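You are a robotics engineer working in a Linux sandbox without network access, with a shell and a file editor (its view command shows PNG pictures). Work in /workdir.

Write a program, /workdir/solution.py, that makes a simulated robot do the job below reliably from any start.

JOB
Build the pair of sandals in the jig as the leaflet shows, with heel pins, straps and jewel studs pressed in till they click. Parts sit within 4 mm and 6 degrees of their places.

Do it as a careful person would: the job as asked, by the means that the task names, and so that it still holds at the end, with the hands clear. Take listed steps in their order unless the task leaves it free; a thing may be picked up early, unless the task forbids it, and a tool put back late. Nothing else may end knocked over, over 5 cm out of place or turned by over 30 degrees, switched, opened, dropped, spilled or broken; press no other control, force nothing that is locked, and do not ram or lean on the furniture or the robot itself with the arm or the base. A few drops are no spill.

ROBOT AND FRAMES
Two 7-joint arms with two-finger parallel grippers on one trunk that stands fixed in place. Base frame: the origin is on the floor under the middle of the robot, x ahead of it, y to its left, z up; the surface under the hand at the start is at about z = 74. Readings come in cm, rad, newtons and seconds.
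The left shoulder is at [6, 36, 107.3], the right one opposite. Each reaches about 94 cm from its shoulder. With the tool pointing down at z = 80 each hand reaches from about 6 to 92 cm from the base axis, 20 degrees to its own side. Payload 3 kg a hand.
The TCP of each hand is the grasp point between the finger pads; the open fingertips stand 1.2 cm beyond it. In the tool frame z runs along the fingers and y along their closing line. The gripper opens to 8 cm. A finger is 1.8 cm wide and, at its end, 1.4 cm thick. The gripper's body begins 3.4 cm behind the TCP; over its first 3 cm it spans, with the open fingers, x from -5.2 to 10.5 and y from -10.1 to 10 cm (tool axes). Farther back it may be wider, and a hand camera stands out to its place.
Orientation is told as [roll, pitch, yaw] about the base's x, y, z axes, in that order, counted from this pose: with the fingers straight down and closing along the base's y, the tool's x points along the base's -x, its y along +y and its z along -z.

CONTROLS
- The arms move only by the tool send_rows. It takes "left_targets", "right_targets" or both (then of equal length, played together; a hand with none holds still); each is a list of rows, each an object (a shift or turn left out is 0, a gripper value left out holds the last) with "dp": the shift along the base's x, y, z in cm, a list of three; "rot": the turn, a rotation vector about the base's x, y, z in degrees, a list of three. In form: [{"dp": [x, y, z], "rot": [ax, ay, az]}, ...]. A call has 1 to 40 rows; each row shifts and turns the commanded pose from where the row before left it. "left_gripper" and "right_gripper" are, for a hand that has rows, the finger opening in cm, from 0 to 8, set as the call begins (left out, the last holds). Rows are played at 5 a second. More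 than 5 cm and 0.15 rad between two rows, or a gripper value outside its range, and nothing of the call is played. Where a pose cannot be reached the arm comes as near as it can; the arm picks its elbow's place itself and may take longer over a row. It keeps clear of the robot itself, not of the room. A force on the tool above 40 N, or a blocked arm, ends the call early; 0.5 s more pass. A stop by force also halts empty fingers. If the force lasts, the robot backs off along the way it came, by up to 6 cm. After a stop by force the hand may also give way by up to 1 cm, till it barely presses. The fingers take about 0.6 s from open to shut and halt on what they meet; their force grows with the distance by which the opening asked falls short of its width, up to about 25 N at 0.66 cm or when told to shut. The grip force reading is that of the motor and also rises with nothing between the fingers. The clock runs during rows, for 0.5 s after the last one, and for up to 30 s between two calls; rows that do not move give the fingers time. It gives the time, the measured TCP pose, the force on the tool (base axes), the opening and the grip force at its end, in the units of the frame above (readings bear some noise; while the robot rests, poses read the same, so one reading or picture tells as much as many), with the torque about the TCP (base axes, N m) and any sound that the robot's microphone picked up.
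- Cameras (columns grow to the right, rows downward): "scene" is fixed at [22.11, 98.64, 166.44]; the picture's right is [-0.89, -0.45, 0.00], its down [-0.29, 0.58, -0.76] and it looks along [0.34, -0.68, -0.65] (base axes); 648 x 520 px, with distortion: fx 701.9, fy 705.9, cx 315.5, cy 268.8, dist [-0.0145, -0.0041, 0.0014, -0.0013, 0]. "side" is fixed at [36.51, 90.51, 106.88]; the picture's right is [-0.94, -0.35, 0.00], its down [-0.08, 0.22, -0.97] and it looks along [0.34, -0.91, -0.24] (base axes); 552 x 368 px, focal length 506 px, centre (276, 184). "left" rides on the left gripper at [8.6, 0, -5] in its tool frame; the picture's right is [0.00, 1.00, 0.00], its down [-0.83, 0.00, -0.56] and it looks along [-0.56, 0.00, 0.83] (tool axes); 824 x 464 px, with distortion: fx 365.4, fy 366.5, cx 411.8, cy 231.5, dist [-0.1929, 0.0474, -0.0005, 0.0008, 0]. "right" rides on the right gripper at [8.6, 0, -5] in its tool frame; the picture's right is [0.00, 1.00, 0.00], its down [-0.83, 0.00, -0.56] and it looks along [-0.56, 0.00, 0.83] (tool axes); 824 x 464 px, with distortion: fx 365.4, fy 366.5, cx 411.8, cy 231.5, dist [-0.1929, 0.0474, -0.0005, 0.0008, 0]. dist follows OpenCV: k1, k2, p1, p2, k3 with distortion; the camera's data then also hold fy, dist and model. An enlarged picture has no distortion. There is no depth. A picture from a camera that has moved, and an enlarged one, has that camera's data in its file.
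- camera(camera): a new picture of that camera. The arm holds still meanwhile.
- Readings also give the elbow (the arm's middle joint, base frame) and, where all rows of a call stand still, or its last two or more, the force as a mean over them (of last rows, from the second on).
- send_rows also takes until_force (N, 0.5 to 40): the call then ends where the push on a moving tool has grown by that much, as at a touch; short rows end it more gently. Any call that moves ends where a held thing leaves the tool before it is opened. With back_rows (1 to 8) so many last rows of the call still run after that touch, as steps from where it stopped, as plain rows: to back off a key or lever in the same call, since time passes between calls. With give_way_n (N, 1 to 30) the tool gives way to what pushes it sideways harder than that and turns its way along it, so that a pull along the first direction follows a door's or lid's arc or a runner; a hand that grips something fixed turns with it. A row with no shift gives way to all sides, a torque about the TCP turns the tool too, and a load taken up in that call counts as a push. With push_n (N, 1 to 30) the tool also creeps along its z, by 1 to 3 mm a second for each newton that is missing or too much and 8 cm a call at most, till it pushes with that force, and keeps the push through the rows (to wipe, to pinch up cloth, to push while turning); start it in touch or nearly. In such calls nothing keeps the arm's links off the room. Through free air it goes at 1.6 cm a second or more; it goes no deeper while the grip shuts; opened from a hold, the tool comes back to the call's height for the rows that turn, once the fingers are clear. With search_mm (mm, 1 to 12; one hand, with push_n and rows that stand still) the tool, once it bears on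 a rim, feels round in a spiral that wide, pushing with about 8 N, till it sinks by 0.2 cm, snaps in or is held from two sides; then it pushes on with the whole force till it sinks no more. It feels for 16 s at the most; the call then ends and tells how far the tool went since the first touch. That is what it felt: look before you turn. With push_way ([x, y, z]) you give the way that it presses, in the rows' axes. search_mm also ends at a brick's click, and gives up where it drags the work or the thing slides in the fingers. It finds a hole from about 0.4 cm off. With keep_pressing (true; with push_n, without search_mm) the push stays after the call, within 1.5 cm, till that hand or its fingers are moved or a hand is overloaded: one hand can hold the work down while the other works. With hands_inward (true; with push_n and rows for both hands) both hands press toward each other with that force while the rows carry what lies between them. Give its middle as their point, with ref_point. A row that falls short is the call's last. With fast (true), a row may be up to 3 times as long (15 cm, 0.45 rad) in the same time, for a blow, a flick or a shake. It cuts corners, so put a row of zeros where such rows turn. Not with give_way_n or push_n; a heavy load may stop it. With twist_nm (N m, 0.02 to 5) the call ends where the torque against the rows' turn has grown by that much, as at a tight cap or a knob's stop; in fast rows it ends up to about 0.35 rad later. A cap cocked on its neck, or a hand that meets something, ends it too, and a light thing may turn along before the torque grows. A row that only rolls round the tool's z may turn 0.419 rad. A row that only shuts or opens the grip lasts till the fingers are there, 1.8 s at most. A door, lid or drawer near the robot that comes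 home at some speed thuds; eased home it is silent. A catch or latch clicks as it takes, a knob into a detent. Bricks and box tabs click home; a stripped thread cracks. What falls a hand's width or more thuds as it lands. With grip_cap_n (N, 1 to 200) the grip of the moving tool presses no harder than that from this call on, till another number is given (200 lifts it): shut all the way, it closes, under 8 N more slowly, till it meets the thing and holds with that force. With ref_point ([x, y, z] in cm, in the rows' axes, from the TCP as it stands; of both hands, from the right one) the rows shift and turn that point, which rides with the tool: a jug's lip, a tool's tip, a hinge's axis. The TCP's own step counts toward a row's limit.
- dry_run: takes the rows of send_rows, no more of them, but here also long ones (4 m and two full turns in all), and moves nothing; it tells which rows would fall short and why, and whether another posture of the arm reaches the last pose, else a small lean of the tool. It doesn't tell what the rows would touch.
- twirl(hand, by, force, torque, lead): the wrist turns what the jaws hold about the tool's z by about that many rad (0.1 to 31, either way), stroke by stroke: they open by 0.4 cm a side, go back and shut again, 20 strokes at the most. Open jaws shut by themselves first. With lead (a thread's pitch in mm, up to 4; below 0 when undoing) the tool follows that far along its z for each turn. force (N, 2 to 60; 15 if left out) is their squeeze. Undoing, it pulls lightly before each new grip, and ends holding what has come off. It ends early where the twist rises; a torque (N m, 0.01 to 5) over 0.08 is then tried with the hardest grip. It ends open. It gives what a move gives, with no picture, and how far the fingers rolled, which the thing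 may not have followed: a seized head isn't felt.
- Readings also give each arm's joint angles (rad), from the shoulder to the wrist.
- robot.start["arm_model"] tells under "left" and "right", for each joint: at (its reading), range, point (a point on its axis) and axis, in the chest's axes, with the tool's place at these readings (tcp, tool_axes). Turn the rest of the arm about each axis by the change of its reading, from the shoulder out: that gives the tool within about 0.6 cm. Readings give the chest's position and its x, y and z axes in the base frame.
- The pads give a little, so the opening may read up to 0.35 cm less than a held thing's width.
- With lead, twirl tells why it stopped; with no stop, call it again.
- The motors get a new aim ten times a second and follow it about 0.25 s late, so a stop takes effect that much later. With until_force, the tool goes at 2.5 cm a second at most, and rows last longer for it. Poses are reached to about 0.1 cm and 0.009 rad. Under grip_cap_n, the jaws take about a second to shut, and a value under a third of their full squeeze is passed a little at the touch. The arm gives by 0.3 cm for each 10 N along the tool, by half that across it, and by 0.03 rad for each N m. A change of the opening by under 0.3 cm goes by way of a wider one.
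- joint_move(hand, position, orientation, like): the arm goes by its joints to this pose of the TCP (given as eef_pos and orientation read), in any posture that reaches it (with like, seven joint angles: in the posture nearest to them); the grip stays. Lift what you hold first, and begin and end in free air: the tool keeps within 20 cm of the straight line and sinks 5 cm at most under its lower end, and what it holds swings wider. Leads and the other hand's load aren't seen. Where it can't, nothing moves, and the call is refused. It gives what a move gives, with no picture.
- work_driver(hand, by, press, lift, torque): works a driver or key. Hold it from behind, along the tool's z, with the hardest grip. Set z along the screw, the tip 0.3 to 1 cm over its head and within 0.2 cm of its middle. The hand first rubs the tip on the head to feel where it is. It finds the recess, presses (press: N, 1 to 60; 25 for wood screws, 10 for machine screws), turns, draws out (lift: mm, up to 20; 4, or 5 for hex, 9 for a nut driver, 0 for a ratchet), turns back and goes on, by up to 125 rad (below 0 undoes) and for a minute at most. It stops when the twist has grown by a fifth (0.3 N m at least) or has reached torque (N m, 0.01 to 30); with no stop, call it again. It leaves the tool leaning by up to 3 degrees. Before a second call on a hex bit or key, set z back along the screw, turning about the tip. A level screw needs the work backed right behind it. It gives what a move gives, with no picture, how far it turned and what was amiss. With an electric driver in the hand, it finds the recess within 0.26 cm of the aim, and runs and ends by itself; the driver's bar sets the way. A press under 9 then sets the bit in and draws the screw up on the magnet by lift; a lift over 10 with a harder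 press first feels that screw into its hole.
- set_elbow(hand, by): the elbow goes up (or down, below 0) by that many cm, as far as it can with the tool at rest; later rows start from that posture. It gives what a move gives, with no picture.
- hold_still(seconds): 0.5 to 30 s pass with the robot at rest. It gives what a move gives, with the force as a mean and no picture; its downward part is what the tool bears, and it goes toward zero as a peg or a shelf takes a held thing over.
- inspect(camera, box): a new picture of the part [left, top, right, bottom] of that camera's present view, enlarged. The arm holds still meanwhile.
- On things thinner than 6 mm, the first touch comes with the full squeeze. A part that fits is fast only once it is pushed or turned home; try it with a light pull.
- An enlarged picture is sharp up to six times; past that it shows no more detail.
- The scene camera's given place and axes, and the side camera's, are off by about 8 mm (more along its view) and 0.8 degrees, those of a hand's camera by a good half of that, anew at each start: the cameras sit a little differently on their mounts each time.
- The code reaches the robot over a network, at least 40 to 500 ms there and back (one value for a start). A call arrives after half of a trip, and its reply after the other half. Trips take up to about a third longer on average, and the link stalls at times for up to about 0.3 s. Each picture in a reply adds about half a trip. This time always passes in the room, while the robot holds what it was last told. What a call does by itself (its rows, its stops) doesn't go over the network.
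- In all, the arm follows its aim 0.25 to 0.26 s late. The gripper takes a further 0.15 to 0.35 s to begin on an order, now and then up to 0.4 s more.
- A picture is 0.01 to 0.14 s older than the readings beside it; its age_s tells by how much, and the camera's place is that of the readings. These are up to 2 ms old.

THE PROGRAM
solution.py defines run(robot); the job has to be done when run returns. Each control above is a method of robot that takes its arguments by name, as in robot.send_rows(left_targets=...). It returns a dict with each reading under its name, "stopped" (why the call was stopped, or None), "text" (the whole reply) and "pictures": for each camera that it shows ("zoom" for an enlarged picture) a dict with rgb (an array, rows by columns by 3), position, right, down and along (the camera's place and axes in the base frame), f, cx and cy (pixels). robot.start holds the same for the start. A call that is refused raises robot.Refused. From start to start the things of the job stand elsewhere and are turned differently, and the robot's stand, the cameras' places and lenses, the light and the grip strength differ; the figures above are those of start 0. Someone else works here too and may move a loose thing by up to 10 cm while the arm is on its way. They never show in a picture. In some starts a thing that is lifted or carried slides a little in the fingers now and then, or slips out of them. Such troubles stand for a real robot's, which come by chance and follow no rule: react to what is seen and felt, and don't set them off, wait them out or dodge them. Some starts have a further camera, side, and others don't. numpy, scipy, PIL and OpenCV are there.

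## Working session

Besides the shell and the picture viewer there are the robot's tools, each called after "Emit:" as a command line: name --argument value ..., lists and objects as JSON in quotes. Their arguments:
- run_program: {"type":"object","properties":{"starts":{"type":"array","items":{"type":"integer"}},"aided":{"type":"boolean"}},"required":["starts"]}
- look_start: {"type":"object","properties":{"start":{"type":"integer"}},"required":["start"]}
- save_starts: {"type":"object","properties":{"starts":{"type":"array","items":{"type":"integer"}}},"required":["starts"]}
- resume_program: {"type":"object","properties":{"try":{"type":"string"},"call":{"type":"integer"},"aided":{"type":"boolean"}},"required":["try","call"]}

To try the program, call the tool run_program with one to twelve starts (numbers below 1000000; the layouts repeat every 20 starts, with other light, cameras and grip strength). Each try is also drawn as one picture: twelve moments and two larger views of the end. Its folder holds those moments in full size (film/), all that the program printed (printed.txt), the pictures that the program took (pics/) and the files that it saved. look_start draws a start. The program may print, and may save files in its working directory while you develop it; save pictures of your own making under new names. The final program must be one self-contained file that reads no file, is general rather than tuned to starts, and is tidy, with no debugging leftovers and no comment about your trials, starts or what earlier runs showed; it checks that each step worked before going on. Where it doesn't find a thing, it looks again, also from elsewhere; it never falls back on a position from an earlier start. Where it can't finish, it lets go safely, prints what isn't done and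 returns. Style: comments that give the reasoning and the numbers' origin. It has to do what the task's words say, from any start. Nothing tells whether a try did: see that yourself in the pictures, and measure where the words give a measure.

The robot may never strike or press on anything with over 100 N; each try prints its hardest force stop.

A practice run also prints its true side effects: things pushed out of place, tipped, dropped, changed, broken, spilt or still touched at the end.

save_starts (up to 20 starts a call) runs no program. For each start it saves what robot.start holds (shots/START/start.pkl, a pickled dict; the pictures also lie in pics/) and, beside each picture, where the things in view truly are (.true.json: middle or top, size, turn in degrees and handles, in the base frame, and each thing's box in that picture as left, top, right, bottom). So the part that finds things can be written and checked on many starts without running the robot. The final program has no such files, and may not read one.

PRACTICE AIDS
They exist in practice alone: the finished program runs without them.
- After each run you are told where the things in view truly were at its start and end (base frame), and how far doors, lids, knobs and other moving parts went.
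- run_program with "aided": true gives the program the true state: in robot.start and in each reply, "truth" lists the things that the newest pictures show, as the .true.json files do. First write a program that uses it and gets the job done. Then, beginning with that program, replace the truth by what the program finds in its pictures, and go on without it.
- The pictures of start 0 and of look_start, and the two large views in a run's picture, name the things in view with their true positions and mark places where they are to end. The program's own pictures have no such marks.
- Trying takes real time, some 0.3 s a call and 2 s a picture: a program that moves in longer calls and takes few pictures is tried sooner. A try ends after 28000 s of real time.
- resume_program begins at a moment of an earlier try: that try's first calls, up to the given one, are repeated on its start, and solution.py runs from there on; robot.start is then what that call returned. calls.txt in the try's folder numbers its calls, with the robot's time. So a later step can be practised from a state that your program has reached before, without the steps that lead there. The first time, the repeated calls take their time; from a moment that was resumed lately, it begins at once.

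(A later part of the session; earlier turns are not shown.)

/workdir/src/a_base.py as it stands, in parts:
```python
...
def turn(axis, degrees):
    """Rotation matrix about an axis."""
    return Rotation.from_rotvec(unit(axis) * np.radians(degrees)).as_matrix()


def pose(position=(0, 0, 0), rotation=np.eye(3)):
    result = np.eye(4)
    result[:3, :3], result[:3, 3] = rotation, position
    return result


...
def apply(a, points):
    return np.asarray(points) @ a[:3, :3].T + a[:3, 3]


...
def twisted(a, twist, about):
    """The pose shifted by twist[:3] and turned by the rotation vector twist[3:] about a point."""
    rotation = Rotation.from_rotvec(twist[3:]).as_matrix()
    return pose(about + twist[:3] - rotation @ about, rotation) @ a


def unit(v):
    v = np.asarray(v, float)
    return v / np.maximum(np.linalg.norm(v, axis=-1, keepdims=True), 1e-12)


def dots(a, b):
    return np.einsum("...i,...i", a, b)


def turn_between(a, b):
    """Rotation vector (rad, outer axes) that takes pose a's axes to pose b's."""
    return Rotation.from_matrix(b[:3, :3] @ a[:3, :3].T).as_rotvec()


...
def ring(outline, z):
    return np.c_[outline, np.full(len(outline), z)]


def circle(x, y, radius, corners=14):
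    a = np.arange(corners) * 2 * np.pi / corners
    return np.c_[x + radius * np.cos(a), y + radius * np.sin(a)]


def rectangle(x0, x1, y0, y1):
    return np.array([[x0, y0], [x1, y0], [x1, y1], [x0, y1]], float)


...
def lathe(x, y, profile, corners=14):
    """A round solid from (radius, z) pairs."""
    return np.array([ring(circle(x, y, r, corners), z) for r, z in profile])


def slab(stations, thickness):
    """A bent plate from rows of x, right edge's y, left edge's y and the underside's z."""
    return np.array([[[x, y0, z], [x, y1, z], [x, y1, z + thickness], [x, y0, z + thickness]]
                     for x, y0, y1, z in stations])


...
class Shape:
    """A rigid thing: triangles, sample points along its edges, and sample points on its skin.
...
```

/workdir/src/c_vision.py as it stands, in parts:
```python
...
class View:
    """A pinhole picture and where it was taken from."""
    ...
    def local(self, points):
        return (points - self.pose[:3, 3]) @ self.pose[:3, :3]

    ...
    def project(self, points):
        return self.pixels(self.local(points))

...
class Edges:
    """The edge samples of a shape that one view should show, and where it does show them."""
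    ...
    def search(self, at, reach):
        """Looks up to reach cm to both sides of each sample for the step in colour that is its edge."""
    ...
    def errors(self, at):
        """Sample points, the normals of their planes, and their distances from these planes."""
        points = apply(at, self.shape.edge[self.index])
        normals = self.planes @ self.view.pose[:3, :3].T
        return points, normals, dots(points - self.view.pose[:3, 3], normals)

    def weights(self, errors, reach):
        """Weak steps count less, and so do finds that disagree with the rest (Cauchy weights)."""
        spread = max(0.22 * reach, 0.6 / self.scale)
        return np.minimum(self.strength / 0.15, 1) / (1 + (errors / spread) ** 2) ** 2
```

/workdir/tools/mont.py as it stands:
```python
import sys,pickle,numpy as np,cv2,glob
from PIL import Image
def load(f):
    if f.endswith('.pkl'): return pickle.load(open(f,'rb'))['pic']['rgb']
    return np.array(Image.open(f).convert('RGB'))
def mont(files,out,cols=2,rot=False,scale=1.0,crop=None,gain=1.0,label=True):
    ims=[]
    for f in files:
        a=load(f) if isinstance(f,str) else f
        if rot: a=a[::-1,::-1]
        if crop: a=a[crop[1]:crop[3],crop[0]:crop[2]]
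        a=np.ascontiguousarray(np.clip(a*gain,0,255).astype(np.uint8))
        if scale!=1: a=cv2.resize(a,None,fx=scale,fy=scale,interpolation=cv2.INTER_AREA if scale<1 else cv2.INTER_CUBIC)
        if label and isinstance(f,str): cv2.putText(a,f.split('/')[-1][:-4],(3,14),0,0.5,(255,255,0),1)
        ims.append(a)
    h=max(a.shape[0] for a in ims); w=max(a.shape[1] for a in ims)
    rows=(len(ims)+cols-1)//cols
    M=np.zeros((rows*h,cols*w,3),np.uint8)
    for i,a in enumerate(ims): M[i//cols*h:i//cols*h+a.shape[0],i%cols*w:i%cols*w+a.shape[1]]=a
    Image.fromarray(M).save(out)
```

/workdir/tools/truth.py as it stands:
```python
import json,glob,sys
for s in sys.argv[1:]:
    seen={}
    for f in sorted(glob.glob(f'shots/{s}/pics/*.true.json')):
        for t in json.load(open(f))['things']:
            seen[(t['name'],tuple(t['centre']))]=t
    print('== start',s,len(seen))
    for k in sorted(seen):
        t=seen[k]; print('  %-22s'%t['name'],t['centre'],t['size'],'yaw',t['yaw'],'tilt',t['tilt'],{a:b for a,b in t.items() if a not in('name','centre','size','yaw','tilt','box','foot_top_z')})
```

```bash
cd /workdir && ls start0/pics runs/005_start0 runs/009_start10 && python3 tools/truth.py 0 && python3 -c "
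import pickle
s=pickle.load(open('shots/0/start.pkl','rb'))
for k,v in s.items():
    if k!='pictures': print(k, v if k!='text' else v[:1500])
"
```

```text
runs/005_start0:
c00.pkl
c01.pkl
c02.pkl
c03.pkl
c04.pkl
c05.pkl
c06.pkl
c07.pkl
c08.pkl
c09.pkl
calls.txt
film
film.png
heel0.pkl
heel1.pkl
heel2.pkl
heel3.pkl
heel4.pkl
low0.pkl
low1.pkl
low2.pkl
low3.pkl
low4.pkl
pics
pin0.pkl
pin1.pkl
pin2.pkl
pin3.pkl
pin4.pkl
printed.txt
shank0.pkl
shank1.pkl
shank2.pkl
shank3.pkl
shank4.pkl
solution.py
stud0.pkl
stud1.pkl
stud2.pkl
stud3.pkl
stud4.pkl
tall0.pkl
tall1.pkl
tall2.pkl
tall3.pkl
tall4.pkl
tip0.pkl
tip1.pkl
tip2.pkl
tip3.pkl
tip4.pkl

runs/009_start10:
bed0.pkl
bed1.pkl
bed2.pkl
bed3.pkl
bed4.pkl
bed5.pkl
bedh0.pkl
bedh3.pkl
bedt0.pkl
bedt3.pkl
c00.pkl
c01.pkl
c02.pkl
c03.pkl
c04.pkl
c05.pkl
calls.txt
film
film.png
h00.pkl
h01.pkl
h02.pkl
h03.pkl
hz0.pkl
hz1.pkl
hz2.pkl
hz3.pkl
nest0.pkl
nest1.pkl
nest2.pkl
nest3.pkl
nest4.pkl
nest5.pkl
pics
printed.txt
r00.pkl
r01.pkl
r02.pkl
r03.pkl
r04.pkl
r05.pkl
sole0.pkl
sole1.pkl
sole2.pkl
sole3.pkl
sole4.pkl
sole5.pkl
soleh0.pkl
soleh3.pkl
solet0.pkl
solet3.pkl
solution.py
toe0.pkl
toe1.pkl
toe2.pkl
toe3.pkl
toe4.pkl
toe5.pkl
w0.pkl
w1.pkl
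w2.pkl
w3.pkl
w4.pkl
w5.pkl

start0/pics:
000_left.json
000_left.png
000_right.json
000_right.png
000_scene.json
000_scene.png
000_side.json
000_side.png
== start 0 16
  bent shank             [60.0, -37.8, 74.1] [10.3, 1.5, 3.4] yaw -174.0 tilt 18 {}
  bent shank             [63.0, 38.9, 75.2] [10.3, 1.5, 3.4] yaw 22.0 tilt 5 {}
  heel tip               [78.9, 6.4, 75.3] [4.0, 3.6, 1.8] yaw -14.0 tilt 0 {}
  heel tip               [79.3, -1.1, 75.3] [4.0, 3.6, 1.8] yaw 2.0 tilt 0 {}
  jewel stud             [77.6, 42.4, 74.8] [2.0, 2.0, 1.6] yaw -3.0 tilt 0 {}
  left footbed           [61.1, 29.6, 77.2] [22.6, 7.7, 4.5] yaw 0.0 tilt 0 {}
  left slotted sole      [57.1, 9.2, 76.7] [22.6, 7.8, 4.6] yaw -105.0 tilt 20 {}
  low glitter strap      [90.1, 30.7, 75.9] [1.8, 6.2, 3.8] yaw 28.0 tilt 0 {}
  padded heel pin        [72.9, 3.8, 75.7] [3.4, 3.4, 5.2] yaw -174.0 tilt 71 {}
  padded heel pin        [89.9, -30.7, 74.9] [3.4, 3.4, 5.2] yaw 37.0 tilt 71 {}
  pegged heel            [73.5, 19.8, 76.6] [4.7, 5.1, 4.4] yaw 22.0 tilt 0 {}
  pegged heel            [79.1, -10.7, 76.6] [4.7, 5.1, 4.4] yaw 2.0 tilt 0 {}
  right footbed          [61.1, -25.6, 77.2] [22.6, 7.7, 4.5] yaw 0.0 tilt 0 {}
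  right slotted sole     [61.1, -14.5, 77.3] [22.6, 7.8, 4.6] yaw 0.0 tilt 0 {}
  tall silver strap      [82.5, 32.2, 77.0] [2.4, 7.0, 5.5] yaw -75.0 tilt 4 {}
  tall silver strap      [93.8, -32.3, 76.8] [2.4, 7.0, 5.5] yaw 97.0 tilt 0 {}
stopped None
text time_s: 0.0
left_eef_pos: [47.85, 22.43, 104.26]
left_orientation: [0.0, 0.0, 0.0]
left_wrist_force: [0.7, 0.5, 0.0]
left_ft_torque: [0.02, -0.02, 0.0]
left_opening: 8.01
left_gripper_force: 0.1
left_joint angles: [0.176, -0.291, 0.133, 2.463, 0.047, 0.969, 0.278]
left_elbow: [4.32, 35.15, 139.99]
right_eef_pos: [52.98, -27.76, 102.82]
right_orientation: [0.0, 0.0, 0.0]
right_wrist_force: [0.3, -0.6, 1.0]
right_ft_torque: [-0.03, -0.02, -0.02]
right_opening: 8.0
right_gripper_force: 0.0
right_joint angles: [0.091, -0.159, 0.08, 2.368, 0.016, 0.932, 0.161]
right_elbow: [8.79, -35.47, 139.79]
chest position: [0.01, -0.01, 107.3]
chest axes: [[1.0, 0.0004, 0.0], [-0.0004, 1.0, 0.0], [0.0, 0.0, 1.0]]
time_s 0.0
left_eef_pos [47.85, 22.43, 104.26]
left_orientation [0.0, 0.0, 0.0]
left_wrist_force [0.7, 0.5, 0.0]
left_ft_torque [0.02, -0.02, 0.0]
left_opening 8.01
left_gripper_force 0.1
left_joint angles [0.176, -0.291, 0.133, 2.463, 0.047, 0.969, 0.278]
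left_elbow [4.32, 35.15, 139.99]
right_eef_pos [52.98, -27.76, 102.82]
right_orientation [0.0, 0.0, 0.0]
right_wrist_force [0.3, -0.6, 1.0]
right_ft_torque [-0.03, -0.02, -0.02]
right_opening 8.0
right_gripper_force 0.0
right_joint angles [0.091, -0.159, 0.08, 2.368, 0.016, 0.932, 0.161]
right_elbow [8.79, -35.47, 139.79]
chest position [0.01, -0.01, 107.3]
chest axes [[1.0, 0.0004, 0.0], [-0.0004, 1.0, 0.0], [0.0, 0.0, 1.0]]
arm_model {'left': {'at': [0.1768, -0.29199, 0.13265, 2.46283, 0.04625, 0.96883, 0.27803], 'range': [[-2.86234, 2.86234], [-1.72788, 1.72788], [-2.86234, 2.86234], [0.10472, 3.03687], [-2.86234, 2.86234], [-0.57596, 3.12414], [-3.64774, 2.07694]], 'point': [[6.0, 36.0, 0.0], [6.0, 36.0, 0.0], [-2.96, 37.6, 30.26], [4.56, 35.15, 32.62], [39.38, 24.82, 17.67], [39.38, 24.82, 17.67], [47.85, 22.41, 6.97]], 'axis': [[0.0, 0.0, -1.0], [0.1759, 0.9844, 0.0], [0.2834, -0.0506, -0.9577], [0.299, 0.9535, 0.0381], [-0.7927, 0.226, 0.5662], [0.2742, 0.9617, 0.0], [-0.0001, 0.0001, 1.0]], 'slides': [False, False, False, False, False, False, False], 'tcp': [47.85, 22.41, -3.03], 'tool_axes': [[-1.0, -0.0004, -0.0001], [-0.0004, 1.0, -0.0001], [0.0001, -0.0001, -1.0]]}, 'right': {'at': [0.09128, -0.1597, 0.08063, 2.36876, 0.01588, 0.93218, 0.16092], 'range': [[-2.86234, 2.86234], [-1.72788, 1.72788], [-2.86234, 2.86234], [0.10472, 3.03687], [-2.86234, 2.86234], [-0.57596, 3.12414], [-3.64774, 2.07694]], 'point': [[6.0, -36.0, 0.0], [6.0, -36.0, 0.0], [1.0, -36.46, 31.2], [9.02, -35.06, 32.51], [44.28, -29.19, 16.23], [44.28, -29.19, 16.23], [52.97, -27.78, 5.53]], 'axis': [[0.0, 0.0, 1.0], [-0.0911, 0.9958, 0.0], [-0.1583, -0.0145, 0.9873], [-0.1699, 0.9854, -0.0128], [0.7924, 0.1289, -0.5962], [-0.1605, 0.987, 0.0], [-0.0001, 0.0, -1.0]], 'slides': [False, False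, False, False, False, False, False], 'tcp': [52.97, -27.78, -4.47], 'tool_axes': [[-1.0, -0.0003, 0.0001], [-0.0003, 1.0, 0.0], [-0.0001, 0.0, -1.0]]}}
```

View /workdir/start0/pics/000_scene.png

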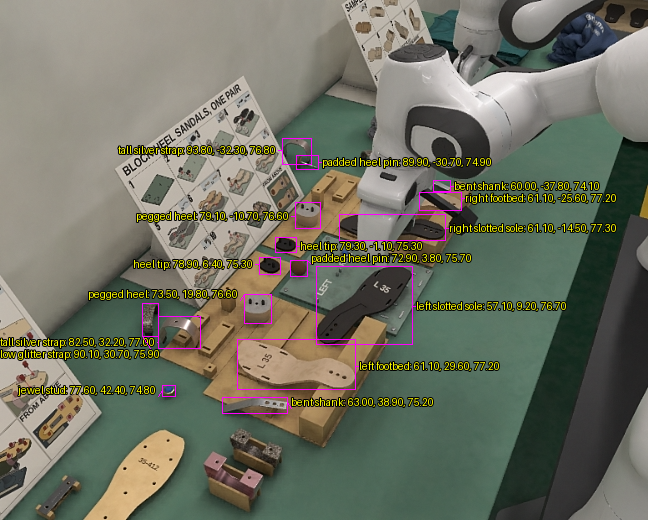

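```bash
cd /workdir && python3 -c "
import sys; sys.path.insert(0,'tools')
from mont import *
mont(['runs/007_start0/%s.pkl'%n for n in ['L0','L1','L2','L3','L4','L5']],'view/a.png',2,rot=True)
mont(['runs/005_start0/%s%d.pkl'%(n,i) for n in ['tip','heel','pin','stud','tall','low','shank'] for i in (0,1,3)],'view/b.png',3,rot=True,scale=0.62)
"
```

```text
(no output)
```

View /workdir/view/a.png

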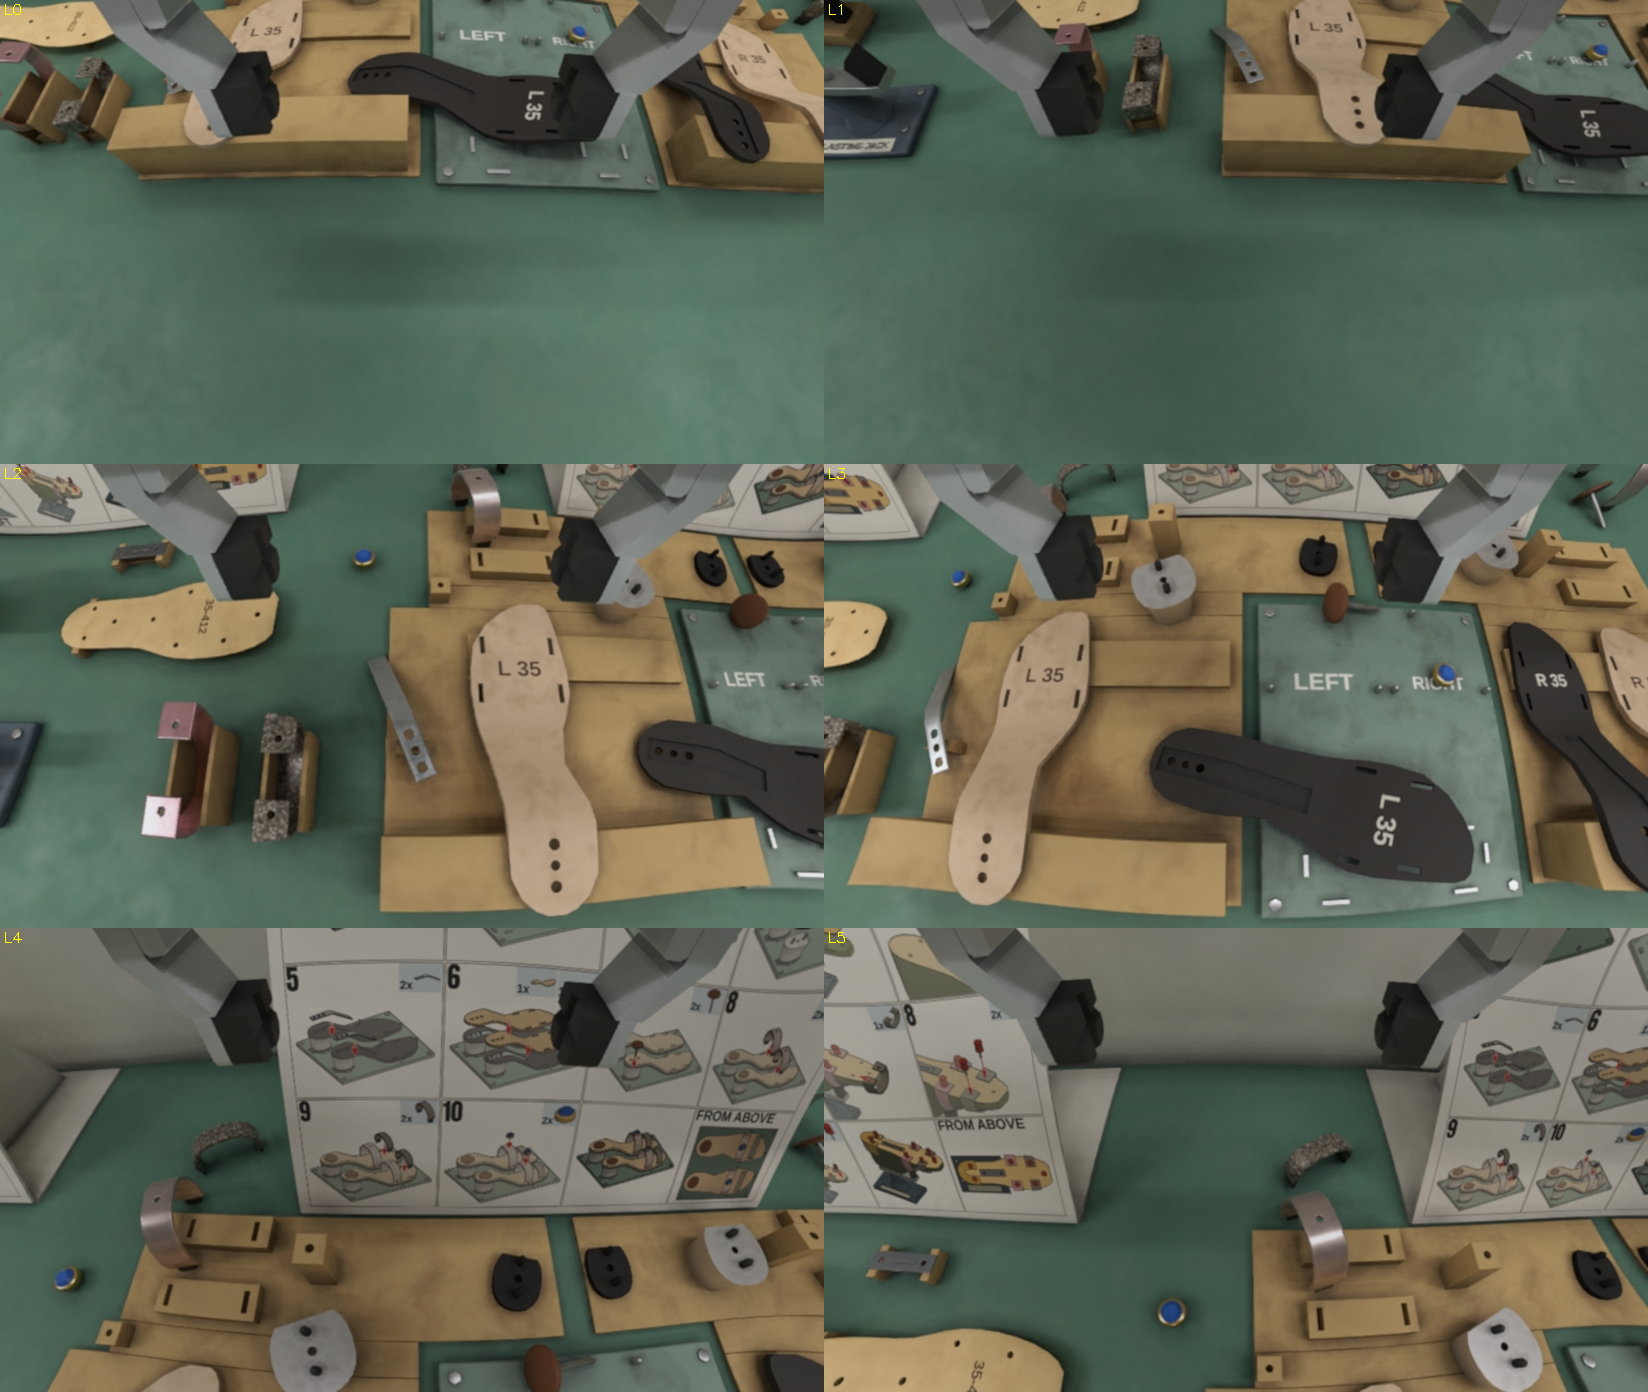

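View /workdir/view/b.png

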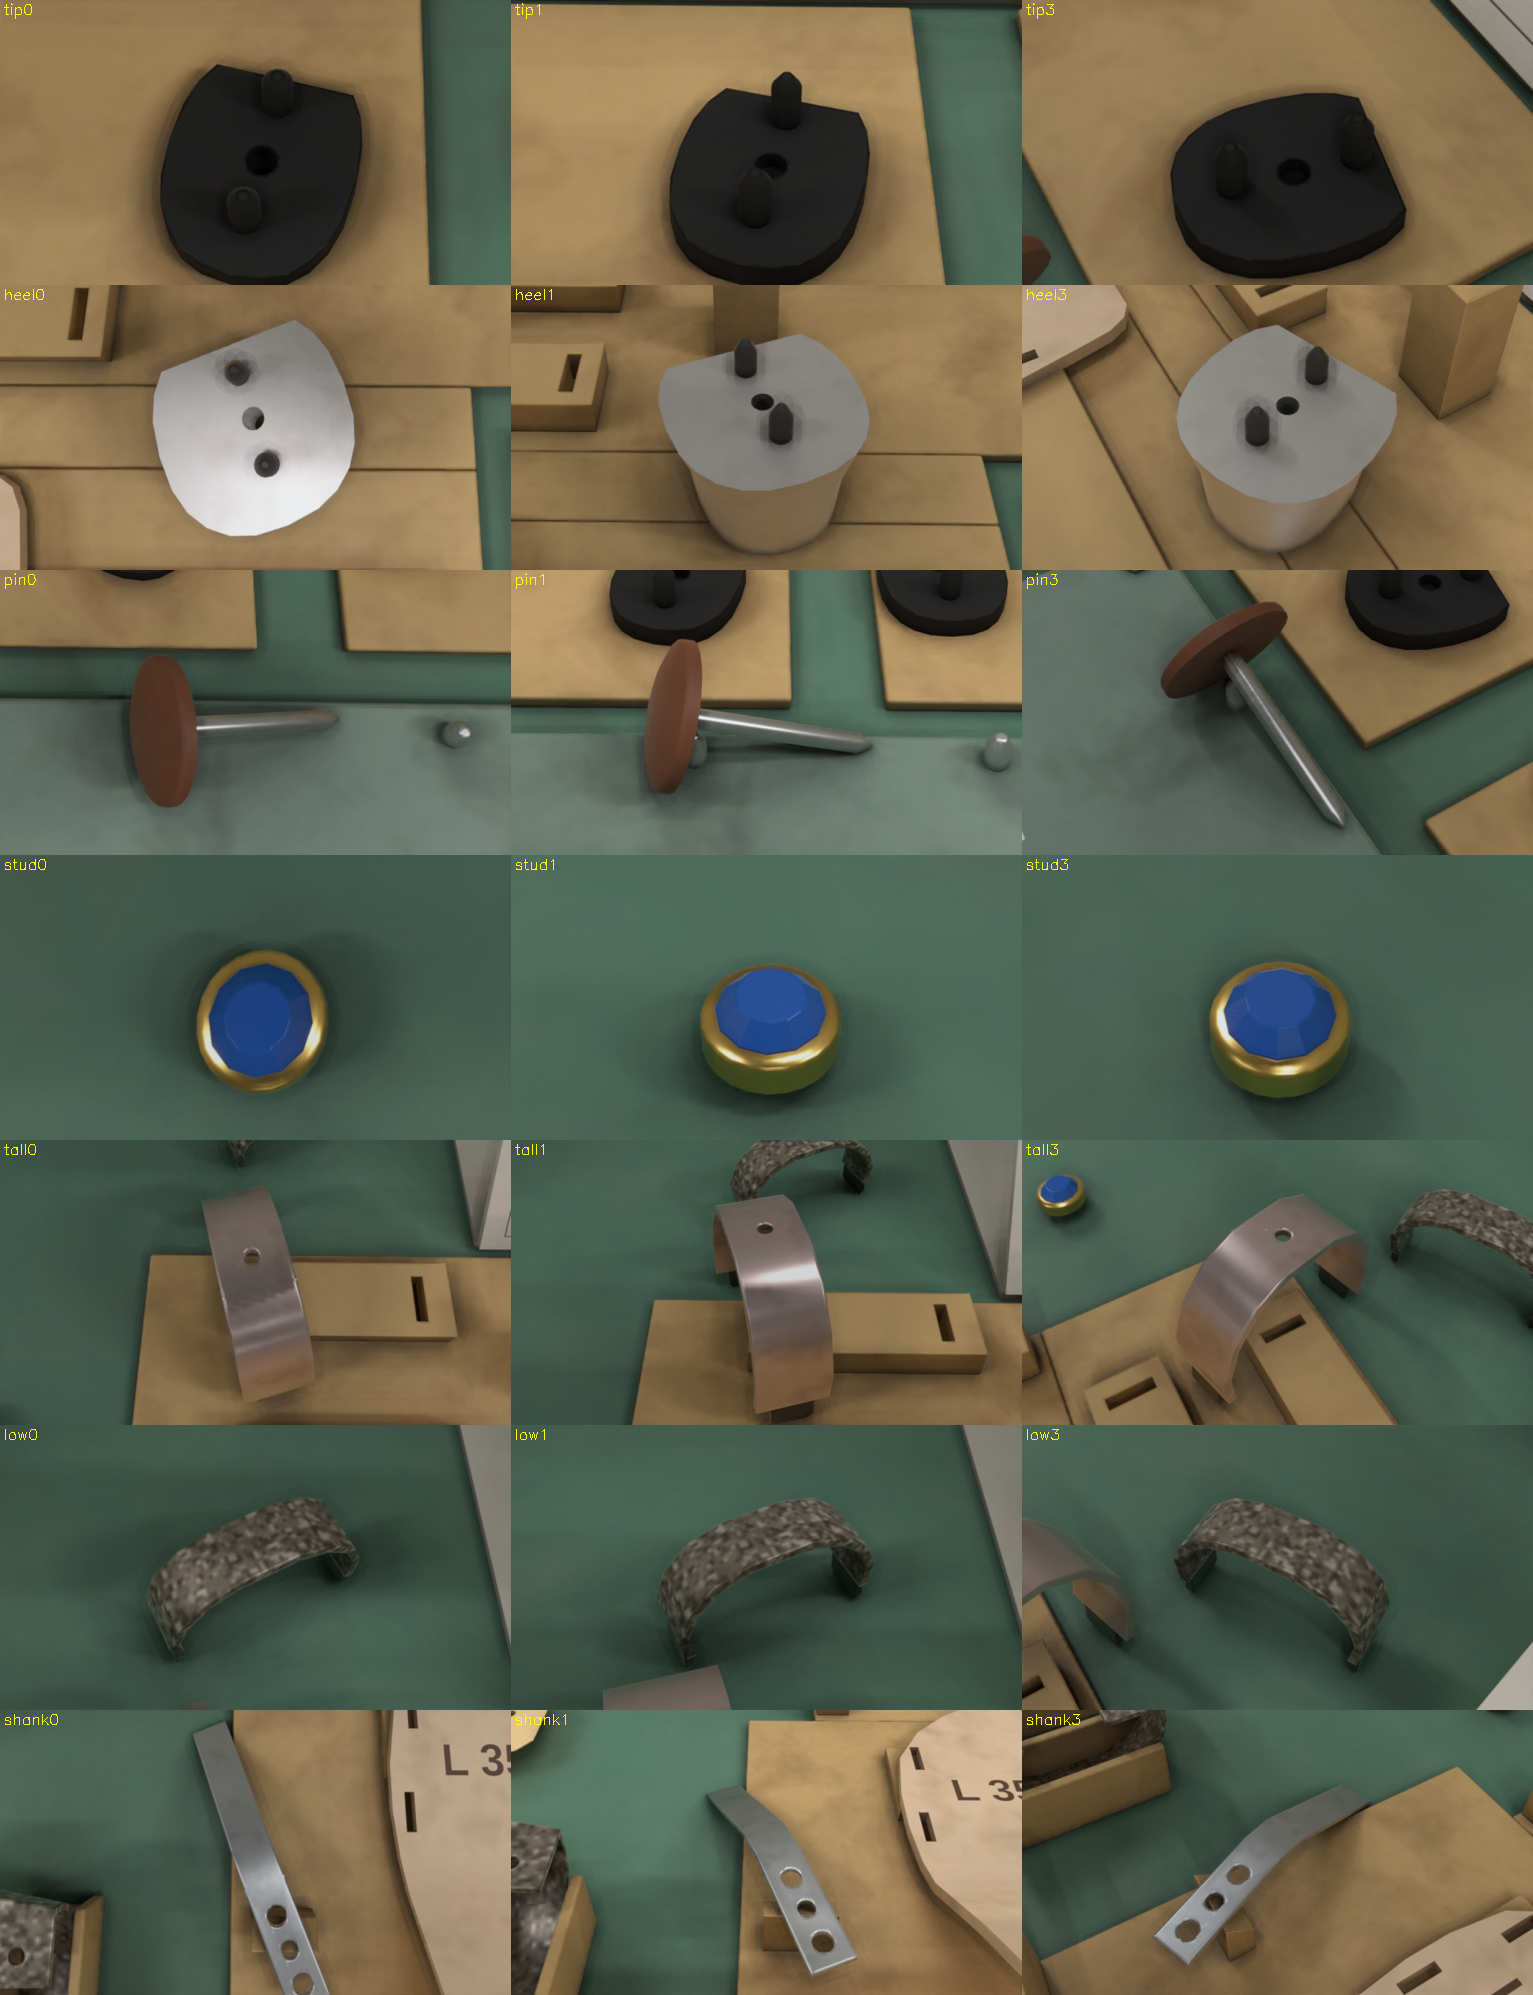

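```bash
cd /workdir && cat > tools/sfit.py <<'EOF'
"""dev: joint fit of shape parameters, object poses and camera mount"""
import sys,pickle,glob
sys.path.insert(0,'/workdir/tools')
exec(open('/workdir/src/a_base.py').read()); exec(open('/workdir/src/c_vision.py').read())
from mont import mont
X5=np.array([0.01734,0.48566,0.03298,-0.00221,0.0035,-0.00495]); X9=np.array([-0.04554, 0.09474, 0.46558, 0.00143, 0.00156, 0.00229])
def mnt(x): return pose(x[:3],Rotation.from_rotvec(x[3:]).as_matrix())
def load(f,x):
    d=pickle.load(open(f,'rb')); v=View(d['pic'],None,mnt(x)); v.name=f.split('/')[-1][:-4]; v.rd=d['rd']; return v
def allcorners(m):
    solids,marks=m
    return np.vstack([s.reshape(-1,3) for s in solids]+[l for l,n in marks])
def draw(v,shape,at,blockers=(),up=1,rot=True,crop=None,gain=1.2):
    im=np.clip(cv2.resize(v.rgb,None,fx=up,fy=up,interpolation=cv2.INTER_CUBIC)*gain,0,255).astype(np.uint8)
    e=Edges(v,shape,at,blockers,most=5000); p=(v.project(apply(at,shape.edge[e.index]))+0.5)*up-0.5
    for q in p: cv2.circle(im,(int(round(q[0]*16)),int(round(q[1]*16))),14,(255,0,255),-1,cv2.LINE_AA,4)
    if crop and len(p):
        c=(p.min(0)+p.max(0))/2; w,h=crop; s=max(1,*((p.max(0)-p.min(0)+30)/[w,h])); s=max(((p.max(0)-p.min(0))*1.15/[w,h]))
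        M=np.array([[1/s,0,w/2-c[0]/s],[0,1/s,h/2-c[1]/s]]); im=cv2.warpAffine(im,M,(w,h),flags=cv2.INTER_AREA)
    return im[::-1,::-1] if rot else im
def sfit(model,P,sig,objs,reaches,step=0.12,mounts=None,blockers=lambda o:(),most=700,posesig=(1,1,1,.2,.2,.2),verbose=True):
    """P: dict name->value; sig: dict name->prior sigma (missing: fixed); objs: list of dict(at,views)"""
    names=[k for k in P if sig.get(k,0)>0]; P0=dict(P); n=len(names); no=len(objs); nm=len(mounts or [])
    for o in objs: o['at0']=o['at'].copy()
    for reach in reaches:
        m=model(P); sh=Shape(*m,step=step); C0=allcorners(m)
        D=np.array([(allcorners(model({**P,k:P[k]+1e-3}))-C0)/1e-3 for k in names]).reshape(n,len(C0),3)
        DE=D[:,sh.ends[:,0]]*(1-sh.share)[None,:,None]+D[:,sh.ends[:,1]]*sh.share[None,:,None]
        rows=[];R=[];E=[]
        for i,o in enumerate(objs):
            at=o['at']
            for v in o['views']:
                e=Edges(v,sh,at,blockers(o),most=most)
                if len(e.index)<5: continue
                e.search(at,reach); pts,mm,r=e.errors(at)
                J=np.zeros((len(r),n+6*no+6*nm))
                if n: J[:,:n]=np.einsum('kij,ij->ik',DE[:,e.index]@at[:3,:3].T,mm)
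                J[:,n+6*i:n+6*i+6]=np.c_[mm,np.cross(pts-at[:3,3],mm)]
                if nm and getattr(v,'mi',None) is not None:
                    J[:,n+6*no+6*v.mi:n+6*no+6*v.mi+6]=-np.c_[e.planes,np.cross(v.local(pts),e.planes)]
                rows.append(J);R.append(r);E.append(e)
        S=np.r_[[sig[k] for k in names],np.concatenate([o.get('sig',posesig) for o in objs]),np.tile([.5,.5,.5,.01,.01,.01],nm)]
        off=np.r_[[P[k]-P0[k] for k in names],np.concatenate([np.r_[o['at'][:3,3]-o['at0'][:3,3],turn_between(o['at0'],o['at'])] for o in objs]),np.zeros(6*nm)]
        d=np.zeros(len(S))
        for it in range(5):
            H=np.diag(1/S**2); g=off/S**2
            for J,r,e in zip(rows,R,E):
                w=e.weights(r+J@d,reach)/(0.25*reach+0.03+1/e.scale)**2
                H+=J.T@(J*w[:,None]); g=g+J.T@(w*r)
            d=-np.linalg.solve(H,g)
        for k,x in zip(names,d): P[k]+=x
        for i,o in enumerate(objs): o['at']=twisted(o['at'],d[n+6*i:n+6*i+6],o['at'][:3,3])
        for j in range(nm):
            mounts[j]=mounts[j]@mnt(d[n+6*no+6*j:n+6*no+6*j+6])
            for o in objs:
                for v in o['views']:
                    if getattr(v,'mi',None)==j: v.pose=v.told@mounts[j]
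    if verbose:
        print(' '.join('%s=%.3f'%(k,P[k]) for k in names))
        for o in objs: print('at',o['at'][:3,3].round(3),Rotation.from_matrix(o['at'][:3,:3]).as_euler('xyz',degrees=True).round(2))
        print('fit',' '.join('%s:%.2f/%.3f'%(e.view.name,np.mean((np.abs(r+J@d)<max(.03,1/e.scale))&(e.strength>0.04)),np.median(np.abs(r+J@d))) for J,r,e in zip(rows,R,E)))
    return Shape(*model(P),step=step)
def rpy(p,r=0,pi=0,y=0): return pose(p,Rotation.from_euler('xyz',[r,pi,y],degrees=True).as_matrix())
def arr(P,k): 
    out=[];i=0
    while k+str(i) in P: out.append(P[k+str(i)]); i+=1
    return np.array(out)
def par(**kw):
    P={}
    for k,v in kw.items():
        if np.ndim(v): P.update({k+str(i):float(x) for i,x in enumerate(v)})
        else: P[k]=float(v)
    return P
EOF
cat > tools/m_small.py <<'EOF'
from sfit import *
R5='/workdir/runs/005_start0/'
def half_outline(xs,ws): return np.r_[np.c_[xs,-np.array(ws)],np.c_[xs,ws][::-1]]
def peg(x,z,r,h1,h2,r2): return lathe(x,0,[(r,z),(r,z+h1),(r2,z+h2)],12)
def tip(P):
    o=half_outline(arr(P,'x'),arr(P,'w'))
    return [np.array([ring(o,0),ring(o,P['t'])])]+[peg(s*P['d'],P['t'],P['r'],P['h1'],P['h2'],P['r2']) for s in(-1,1)],[(ring(circle(0,0,P['hr']),P['t']),Z)]
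def heel(P):
    o=half_outline(arr(P,'x'),arr(P,'w')); b=o*[P['bx'],P['by']]+[P['bo'],0]; m=o*[P['mx'],P['my']]+[P['mo'],0]
    return [np.array([ring(b,0),ring(m,P['t']/2),ring(o,P['t'])])]+[peg(s*P['d'],P['t'],P['r'],P['h1'],P['h2'],P['r2']) for s in(-1,1)],[(ring(circle(0,0,P['hr']),P['t']),Z)]
if __name__=='__main__':
    ims=[]
    P=par(x=[-2.3,-2.1,-1.6,-0.9,0,0.9,1.72],w=[.3,.85,1.4,1.7,1.8,1.68,1.35],t=.6,d=1.2,r=.3,h1=.8,h2=1.2,r2=.1,hr=.3)
    o=dict(at=rpy([79.2,6.35,74.4],y=-14),views=[load(R5+'tip%d.pkl'%i,X5) for i in range(5)])
    sfit(tip,P,{},[o],[.6,.4,.3,.2,.1])
    sh=sfit(tip,P,{k:.15 for k in P},[o],[.2,.15,.1,.1,.06,.06,.04,.04])
    ims+=[draw(v,sh,o['at'],crop=(400,400),gain=2) for v in o['views'][:4]]
    P=par(x=[-2.7,-2.45,-1.85,-1.0,0,1.0,2.05],w=[.4,1.15,1.9,2.4,2.55,2.4,1.9],t=3.4,d=1.2,r=.3,h1=.65,h2=1.0,r2=.1,hr=.29,bx=.85,by=.71,bo=0,mx=.92,my=.85,mo=0)
    o=dict(at=rpy([73.8,19.9,74.4],y=22),views=[load(R5+'heel%d.pkl'%i,X5) for i in range(5)])
    sfit(heel,P,{},[o],[.6,.4,.3,.2,.1])
    sh=sfit(heel,P,{k:.15 for k in P},[o],[.2,.15,.1,.1,.06,.06,.04,.04])
    ims+=[draw(v,sh,o['at'],crop=(400,400)) for v in o['views'][:4]]
    mont(ims,'/workdir/view/a.png',4)
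EOF
cd tools && time python3 m_small.py
```

```text
at [79.201  6.325 74.447] [  0.59   0.02 -13.87]
fit tip0:0.60/0.024 tip1:0.65/0.022 tip2:0.80/0.013 tip3:0.79/0.015 tip4:0.66/0.017
x0=-2.301 x1=-2.144 x2=-1.622 x3=-0.895 x4=-0.006 x5=0.886 x6=1.692 w0=0.296 w1=0.882 w2=1.425 w3=1.721 w4=1.799 w5=1.725 w6=1.379 t=0.607 d=1.200 r=0.300 h1=0.833 h2=1.207 r2=0.081 hr=0.299
at [79.213  6.316 74.457] [  0.16  -0.22 -13.81]
fit tip0:0.84/0.013 tip1:0.79/0.020 tip2:0.95/0.012 tip3:0.94/0.007 tip4:0.66/0.020

at [73.842 19.882 74.454] [ 0.09  0.53 21.52]
fit heel0:0.54/0.024 heel1:0.58/0.024 heel2:0.62/0.022 heel3:0.61/0.018 heel4:0.60/0.022
x0=-2.686 x1=-2.552 x2=-1.956 x3=-1.013 x4=-0.003 x5=1.022 x6=2.035 w0=0.388 w1=1.209 w2=2.011 w3=2.462 w4=2.557 w5=2.466 w6=1.921 t=3.394 d=1.201 r=0.289 h1=0.687 h2=1.047 r2=0.108 hr=0.285 bx=0.849 by=0.699 bo=0.016 mx=0.895 my=0.766 mo=-0.003
at [73.885 19.905 74.439] [ 0.16 -0.11 21.55]
fit heel0:0.86/0.012 heel1:0.85/0.011 heel2:0.88/0.006 heel3:0.87/0.007 heel4:0.89/0.007
real	0m2.913s
user	0m2.715s
sys	0m0.218s
```

View /workdir/view/a.png

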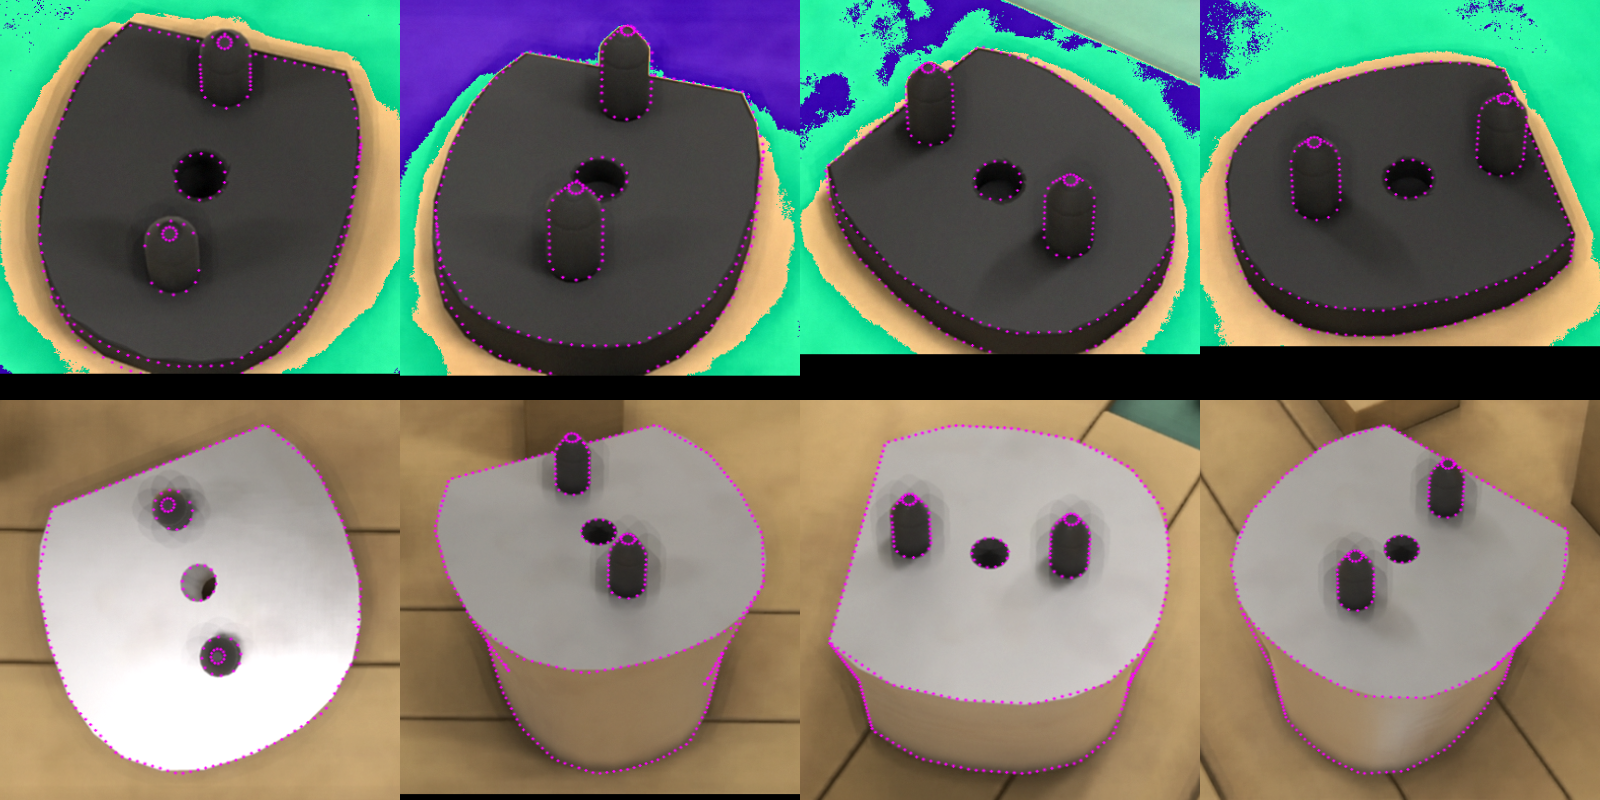

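```bash
cd /workdir/tools && sed -i 's/interpolation=cv2.INTER_CUBIC)\*gain/interpolation=cv2.INTER_CUBIC)*float(gain)/' sfit.py && cat > m_small2.py <<'EOF'
from sfit import *
R5='/workdir/runs/005_start0/'
def pin(P):
    return [lathe(0,0,[(P['r0'],0),(P['r1'],P['z1']),(P['r2'],P['z2'])],20),lathe(0,0,[(P['rt'],-P['L']),(P['rs'],-P['L']+P['c']),(P['rs'],0)],10)],[]
def stud(P):
    return [lathe(0,0,[(P['r0'],0),(P['r1'],P['z1']),(P['r2'],P['z2'])],20),lathe(0,0,[(P['g0'],P['z2']),(P['g1'],P['gz'])],10),lathe(0,0,[(.2,-.5),(.22,0)],8)],[]
def strap(P):
    o=np.c_[arr(P,'y'),np.r_[0,arr(P,'z')]]; o=np.r_[o,o[::-1]*[-1,1]]
    t=unit(np.diff(o,axis=0)); n=t[:,::-1]*[-1,1]; n=np.r_[n[:1],(n[1:]+n[:-1])/(1+dots(n[1:],n[:-1]))[:,None],n[-1:]]
    i=o+n*P['t']; w=P['w']
    band=np.array([[[-w,*a],[w,*a],[w,*b],[-w,*b]] for a,b in zip(o,i)])
    tab=np.array([ring(rectangle(-a,a,P['ty']-b,P['ty']+b),z) for a,b,z in [(P['tw2'],P['tt2'],-P['tl']),(P['tw'],P['tt'],-P['tl']+P['tc']),(P['tw'],P['tt'],0)]])
    return [band,tab,tab*[1,-1,1]],([(ring(circle(0,0,P['hr']),o[len(o)//2][1]),Z)] if P['hr'] else [])
def shank(P):
    xs=arr(P,'x'); zs=np.r_[0,0,arr(P,'z')]
    return [slab([(x,-P['w'],P['w'],z) for x,z in zip(xs,zs)],P['t'])],[(ring(circle(x,0,r),P['t']),Z) for x,r in((-1.2,P['hr']),(0,P['hm']),(1.2,P['hr']))]
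if __name__=='__main__':
    ims=[]
    P=par(r0=1.7,r1=1.68,z1=.3,r2=1.5,z2=.45,rt=.08,rs=.24,L=4.75,c=.45)
    c=np.array([72.9,3.8,75.7]); R=turn(Z,-1)@turn(X,-71)
    o=dict(at=pose(c+R@[0,0,2.15],R),views=[load(R5+'pin%d.pkl'%i,X5) for i in range(5)])
    sfit(pin,P,{},[o],[1,.6,.4,.3,.2,.1])
    sh=sfit(pin,P,{k:.15 for k in P},[o],[.2,.15,.1,.1,.06,.06,.04,.04])
    ims+=[draw(v,sh,o['at'],crop=(400,330)) for v in o['views'][1:5]]
    P=par(r0=1.0,r1=1.0,z1=.55,r2=.88,z2=.7,g0=.8,g1=.5,gz=1.1)
    o=dict(at=rpy([77.6,42.4,74.5]),views=[load(R5+'stud%d.pkl'%i,X5) for i in range(5)])
    sfit(stud,P,{},[o],[.4,.3,.2,.1])
    sh=sfit(stud,P,{k:.15 for k in P},[o],[.2,.15,.1,.1,.06,.06,.04,.04])
    ims+=[draw(v,sh,o['at'],crop=(400,330)) for v in o['views'][1:5]]
    P=par(y=[3.45,3.45,3.0,2.1,1.0],z=[1.5,2.9,4.0,4.5],t=.2,w=1.2,ty=3.3,tw=.7,tt=.15,tw2=.55,tt2=.08,tl=1.0,tc=.3,hr=.28)
    o=dict(at=rpy([82.5,32.2,75.25],r=0,y=-75),views=[load(R5+'tall%d.pkl'%i,X5) for i in range(5)])
    sfit(strap,P,{},[o],[.6,.4,.3,.2,.1])
    sh=sfit(strap,P,{k:.15 for k in P},[o],[.3,.2,.15,.1,.1,.06,.06,.04,.04])
    ims+=[draw(v,sh,o['at'],crop=(400,330)) for v in o['views'][1:5]]
    P=par(y=[3.1,3.1,2.7,1.9,0.9],z=[0.9,1.8,2.5,2.8],t=.2,w=.9,ty=2.95,tw=.7,tt=.15,tw2=.55,tt2=.08,tl=1.0,tc=.3,hr=0)
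    o=dict(at=rpy([90.1,30.7,75.0],r=0,y=28),views=[load(R5+'low%d.pkl'%i,X5) for i in range(5)])
    sfit(strap,P,{},[o],[.6,.4,.3,.2,.1])
    sh=sfit(strap,P,{k:.15 for k in P if k!='hr'},[o],[.3,.2,.15,.1,.1,.06,.06,.04,.04])
    ims+=[draw(v,sh,o['at'],crop=(400,330)) for v in o['views'][1:5]]
    P=par(x=[-1.85,2.4,4.4,6.4,8.45],z=[-.7,-1.9,-3.2],w=.75,t=.2,hr=.35,hm=.3)
    R=Rotation.from_euler('xyz',[0,5,22],degrees=True).as_matrix()
    o=dict(at=pose(np.array([63,38.9,75.2])-R@[3.3,0,-1.5],R),views=[load(R5+'shank%d.pkl'%i,X5) for i in range(5)])
    sfit(shank,P,{},[o],[1,.6,.4,.3,.2,.1])
    sh=sfit(shank,P,{k:.15 for k in P},[o],[.3,.2,.15,.1,.1,.06,.06,.04,.04])
    ims+=[draw(v,sh,o['at'],crop=(400,330)) for v in o['views'][1:5]]
    mont(ims,'/workdir/view/a.png',4)
EOF
time python3 m_small2.py
```

```text
at [72.709  5.743 76.495] [-70.99   0.89   6.54]
fit pin0:0.77/0.014 pin1:0.84/0.016 pin2:0.95/0.008 pin3:0.76/0.014 pin4:0.86/0.011
r0=1.707 r1=1.654 z1=0.320 r2=1.464 z2=0.398 rt=0.016 rs=0.251 L=4.721 c=0.431
at [72.717  5.748 76.5  ] [-71.05   1.14   6.8 ]
fit pin0:0.67/0.019 pin1:0.83/0.006 pin2:0.78/0.016 pin3:0.98/0.003 pin4:0.70/0.015

at [77.608 42.333 74.612] [ 0.03 -0.59 -1.33]
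fit stud0:0.32/0.036 stud1:0.81/0.012 stud2:0.94/0.017 stud3:0.80/0.014 stud4:0.37/0.040
r0=0.985 r1=1.000 z1=0.530 r2=0.884 z2=0.652 g0=0.800 g1=0.465 gz=1.066
at [77.603 42.344 74.65 ] [ 0.82 -0.27 -0.85]
fit stud0:0.49/0.032 stud1:0.98/0.011 stud2:0.96/0.010 stud3:0.98/0.005 stud4:0.58/0.025

at [82.571 32.204 75.317] [ -3.07  -0.08 -75.25]
fit tall0:0.69/0.015 tall1:0.63/0.018 tall2:0.24/0.059 tall3:0.51/0.028 tall4:0.60/0.018
y0=3.295 y1=3.444 y2=3.044 y3=2.197 y4=1.036 z0=1.493 z1=2.888 z2=4.046 z3=4.573 t=0.264 w=1.207 ty=3.172 tw=0.691 tt=0.121 tw2=0.550 tt2=0.019 tl=0.977 tc=0.321 hr=0.251
at [82.486 32.19  75.245] [-3.740e+00  4.000e-02 -7.487e+01]
fit tall0:0.78/0.014 tall1:0.77/0.007 tall2:0.58/0.021 tall3:0.86/0.010 tall4:0.75/0.005

at [90.193 30.709 75.102] [ 4.16 -1.28 27.96]
fit low0:0.58/0.024 low1:0.61/0.021 low2:0.74/0.012 low3:0.58/0.026 low4:0.45/0.036
y0=3.013 y1=3.096 y2=2.743 y3=1.933 y4=0.929 z0=0.908 z1=1.825 z2=2.554 z3=2.858 t=0.271 w=0.895 ty=2.881 tw=0.691 tt=0.131 tw2=0.540 tt2=0.026 tl=0.939 tc=0.321
at [90.166 30.689 75.052] [ 2.   -0.4  27.72]
fit low0:0.84/0.012 low1:0.70/0.019 low2:0.89/0.005 low3:0.74/0.016 low4:0.55/0.025

at [59.913 37.653 76.573] [ 0.22 -3.99 21.79]
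fit shank0:0.79/0.019 shank1:0.66/0.014 shank2:0.47/0.033 shank3:0.54/0.026 shank4:0.54/0.025
x0=-1.938 x1=2.442 x2=4.364 x3=6.370 x4=8.409 z0=-0.724 z1=-1.948 z2=-3.198 w=0.759 t=0.007 hr=0.356 hm=0.296
at [59.918 37.632 76.722] [-0.2  -4.59 22.09]
fit shank0:0.65/0.019 shank1:0.65/0.015 shank2:0.68/0.016 shank3:0.70/0.008 shank4:0.63/0.021
real	0m6.213s
user	0m6.158s
sys	0m0.317s
```

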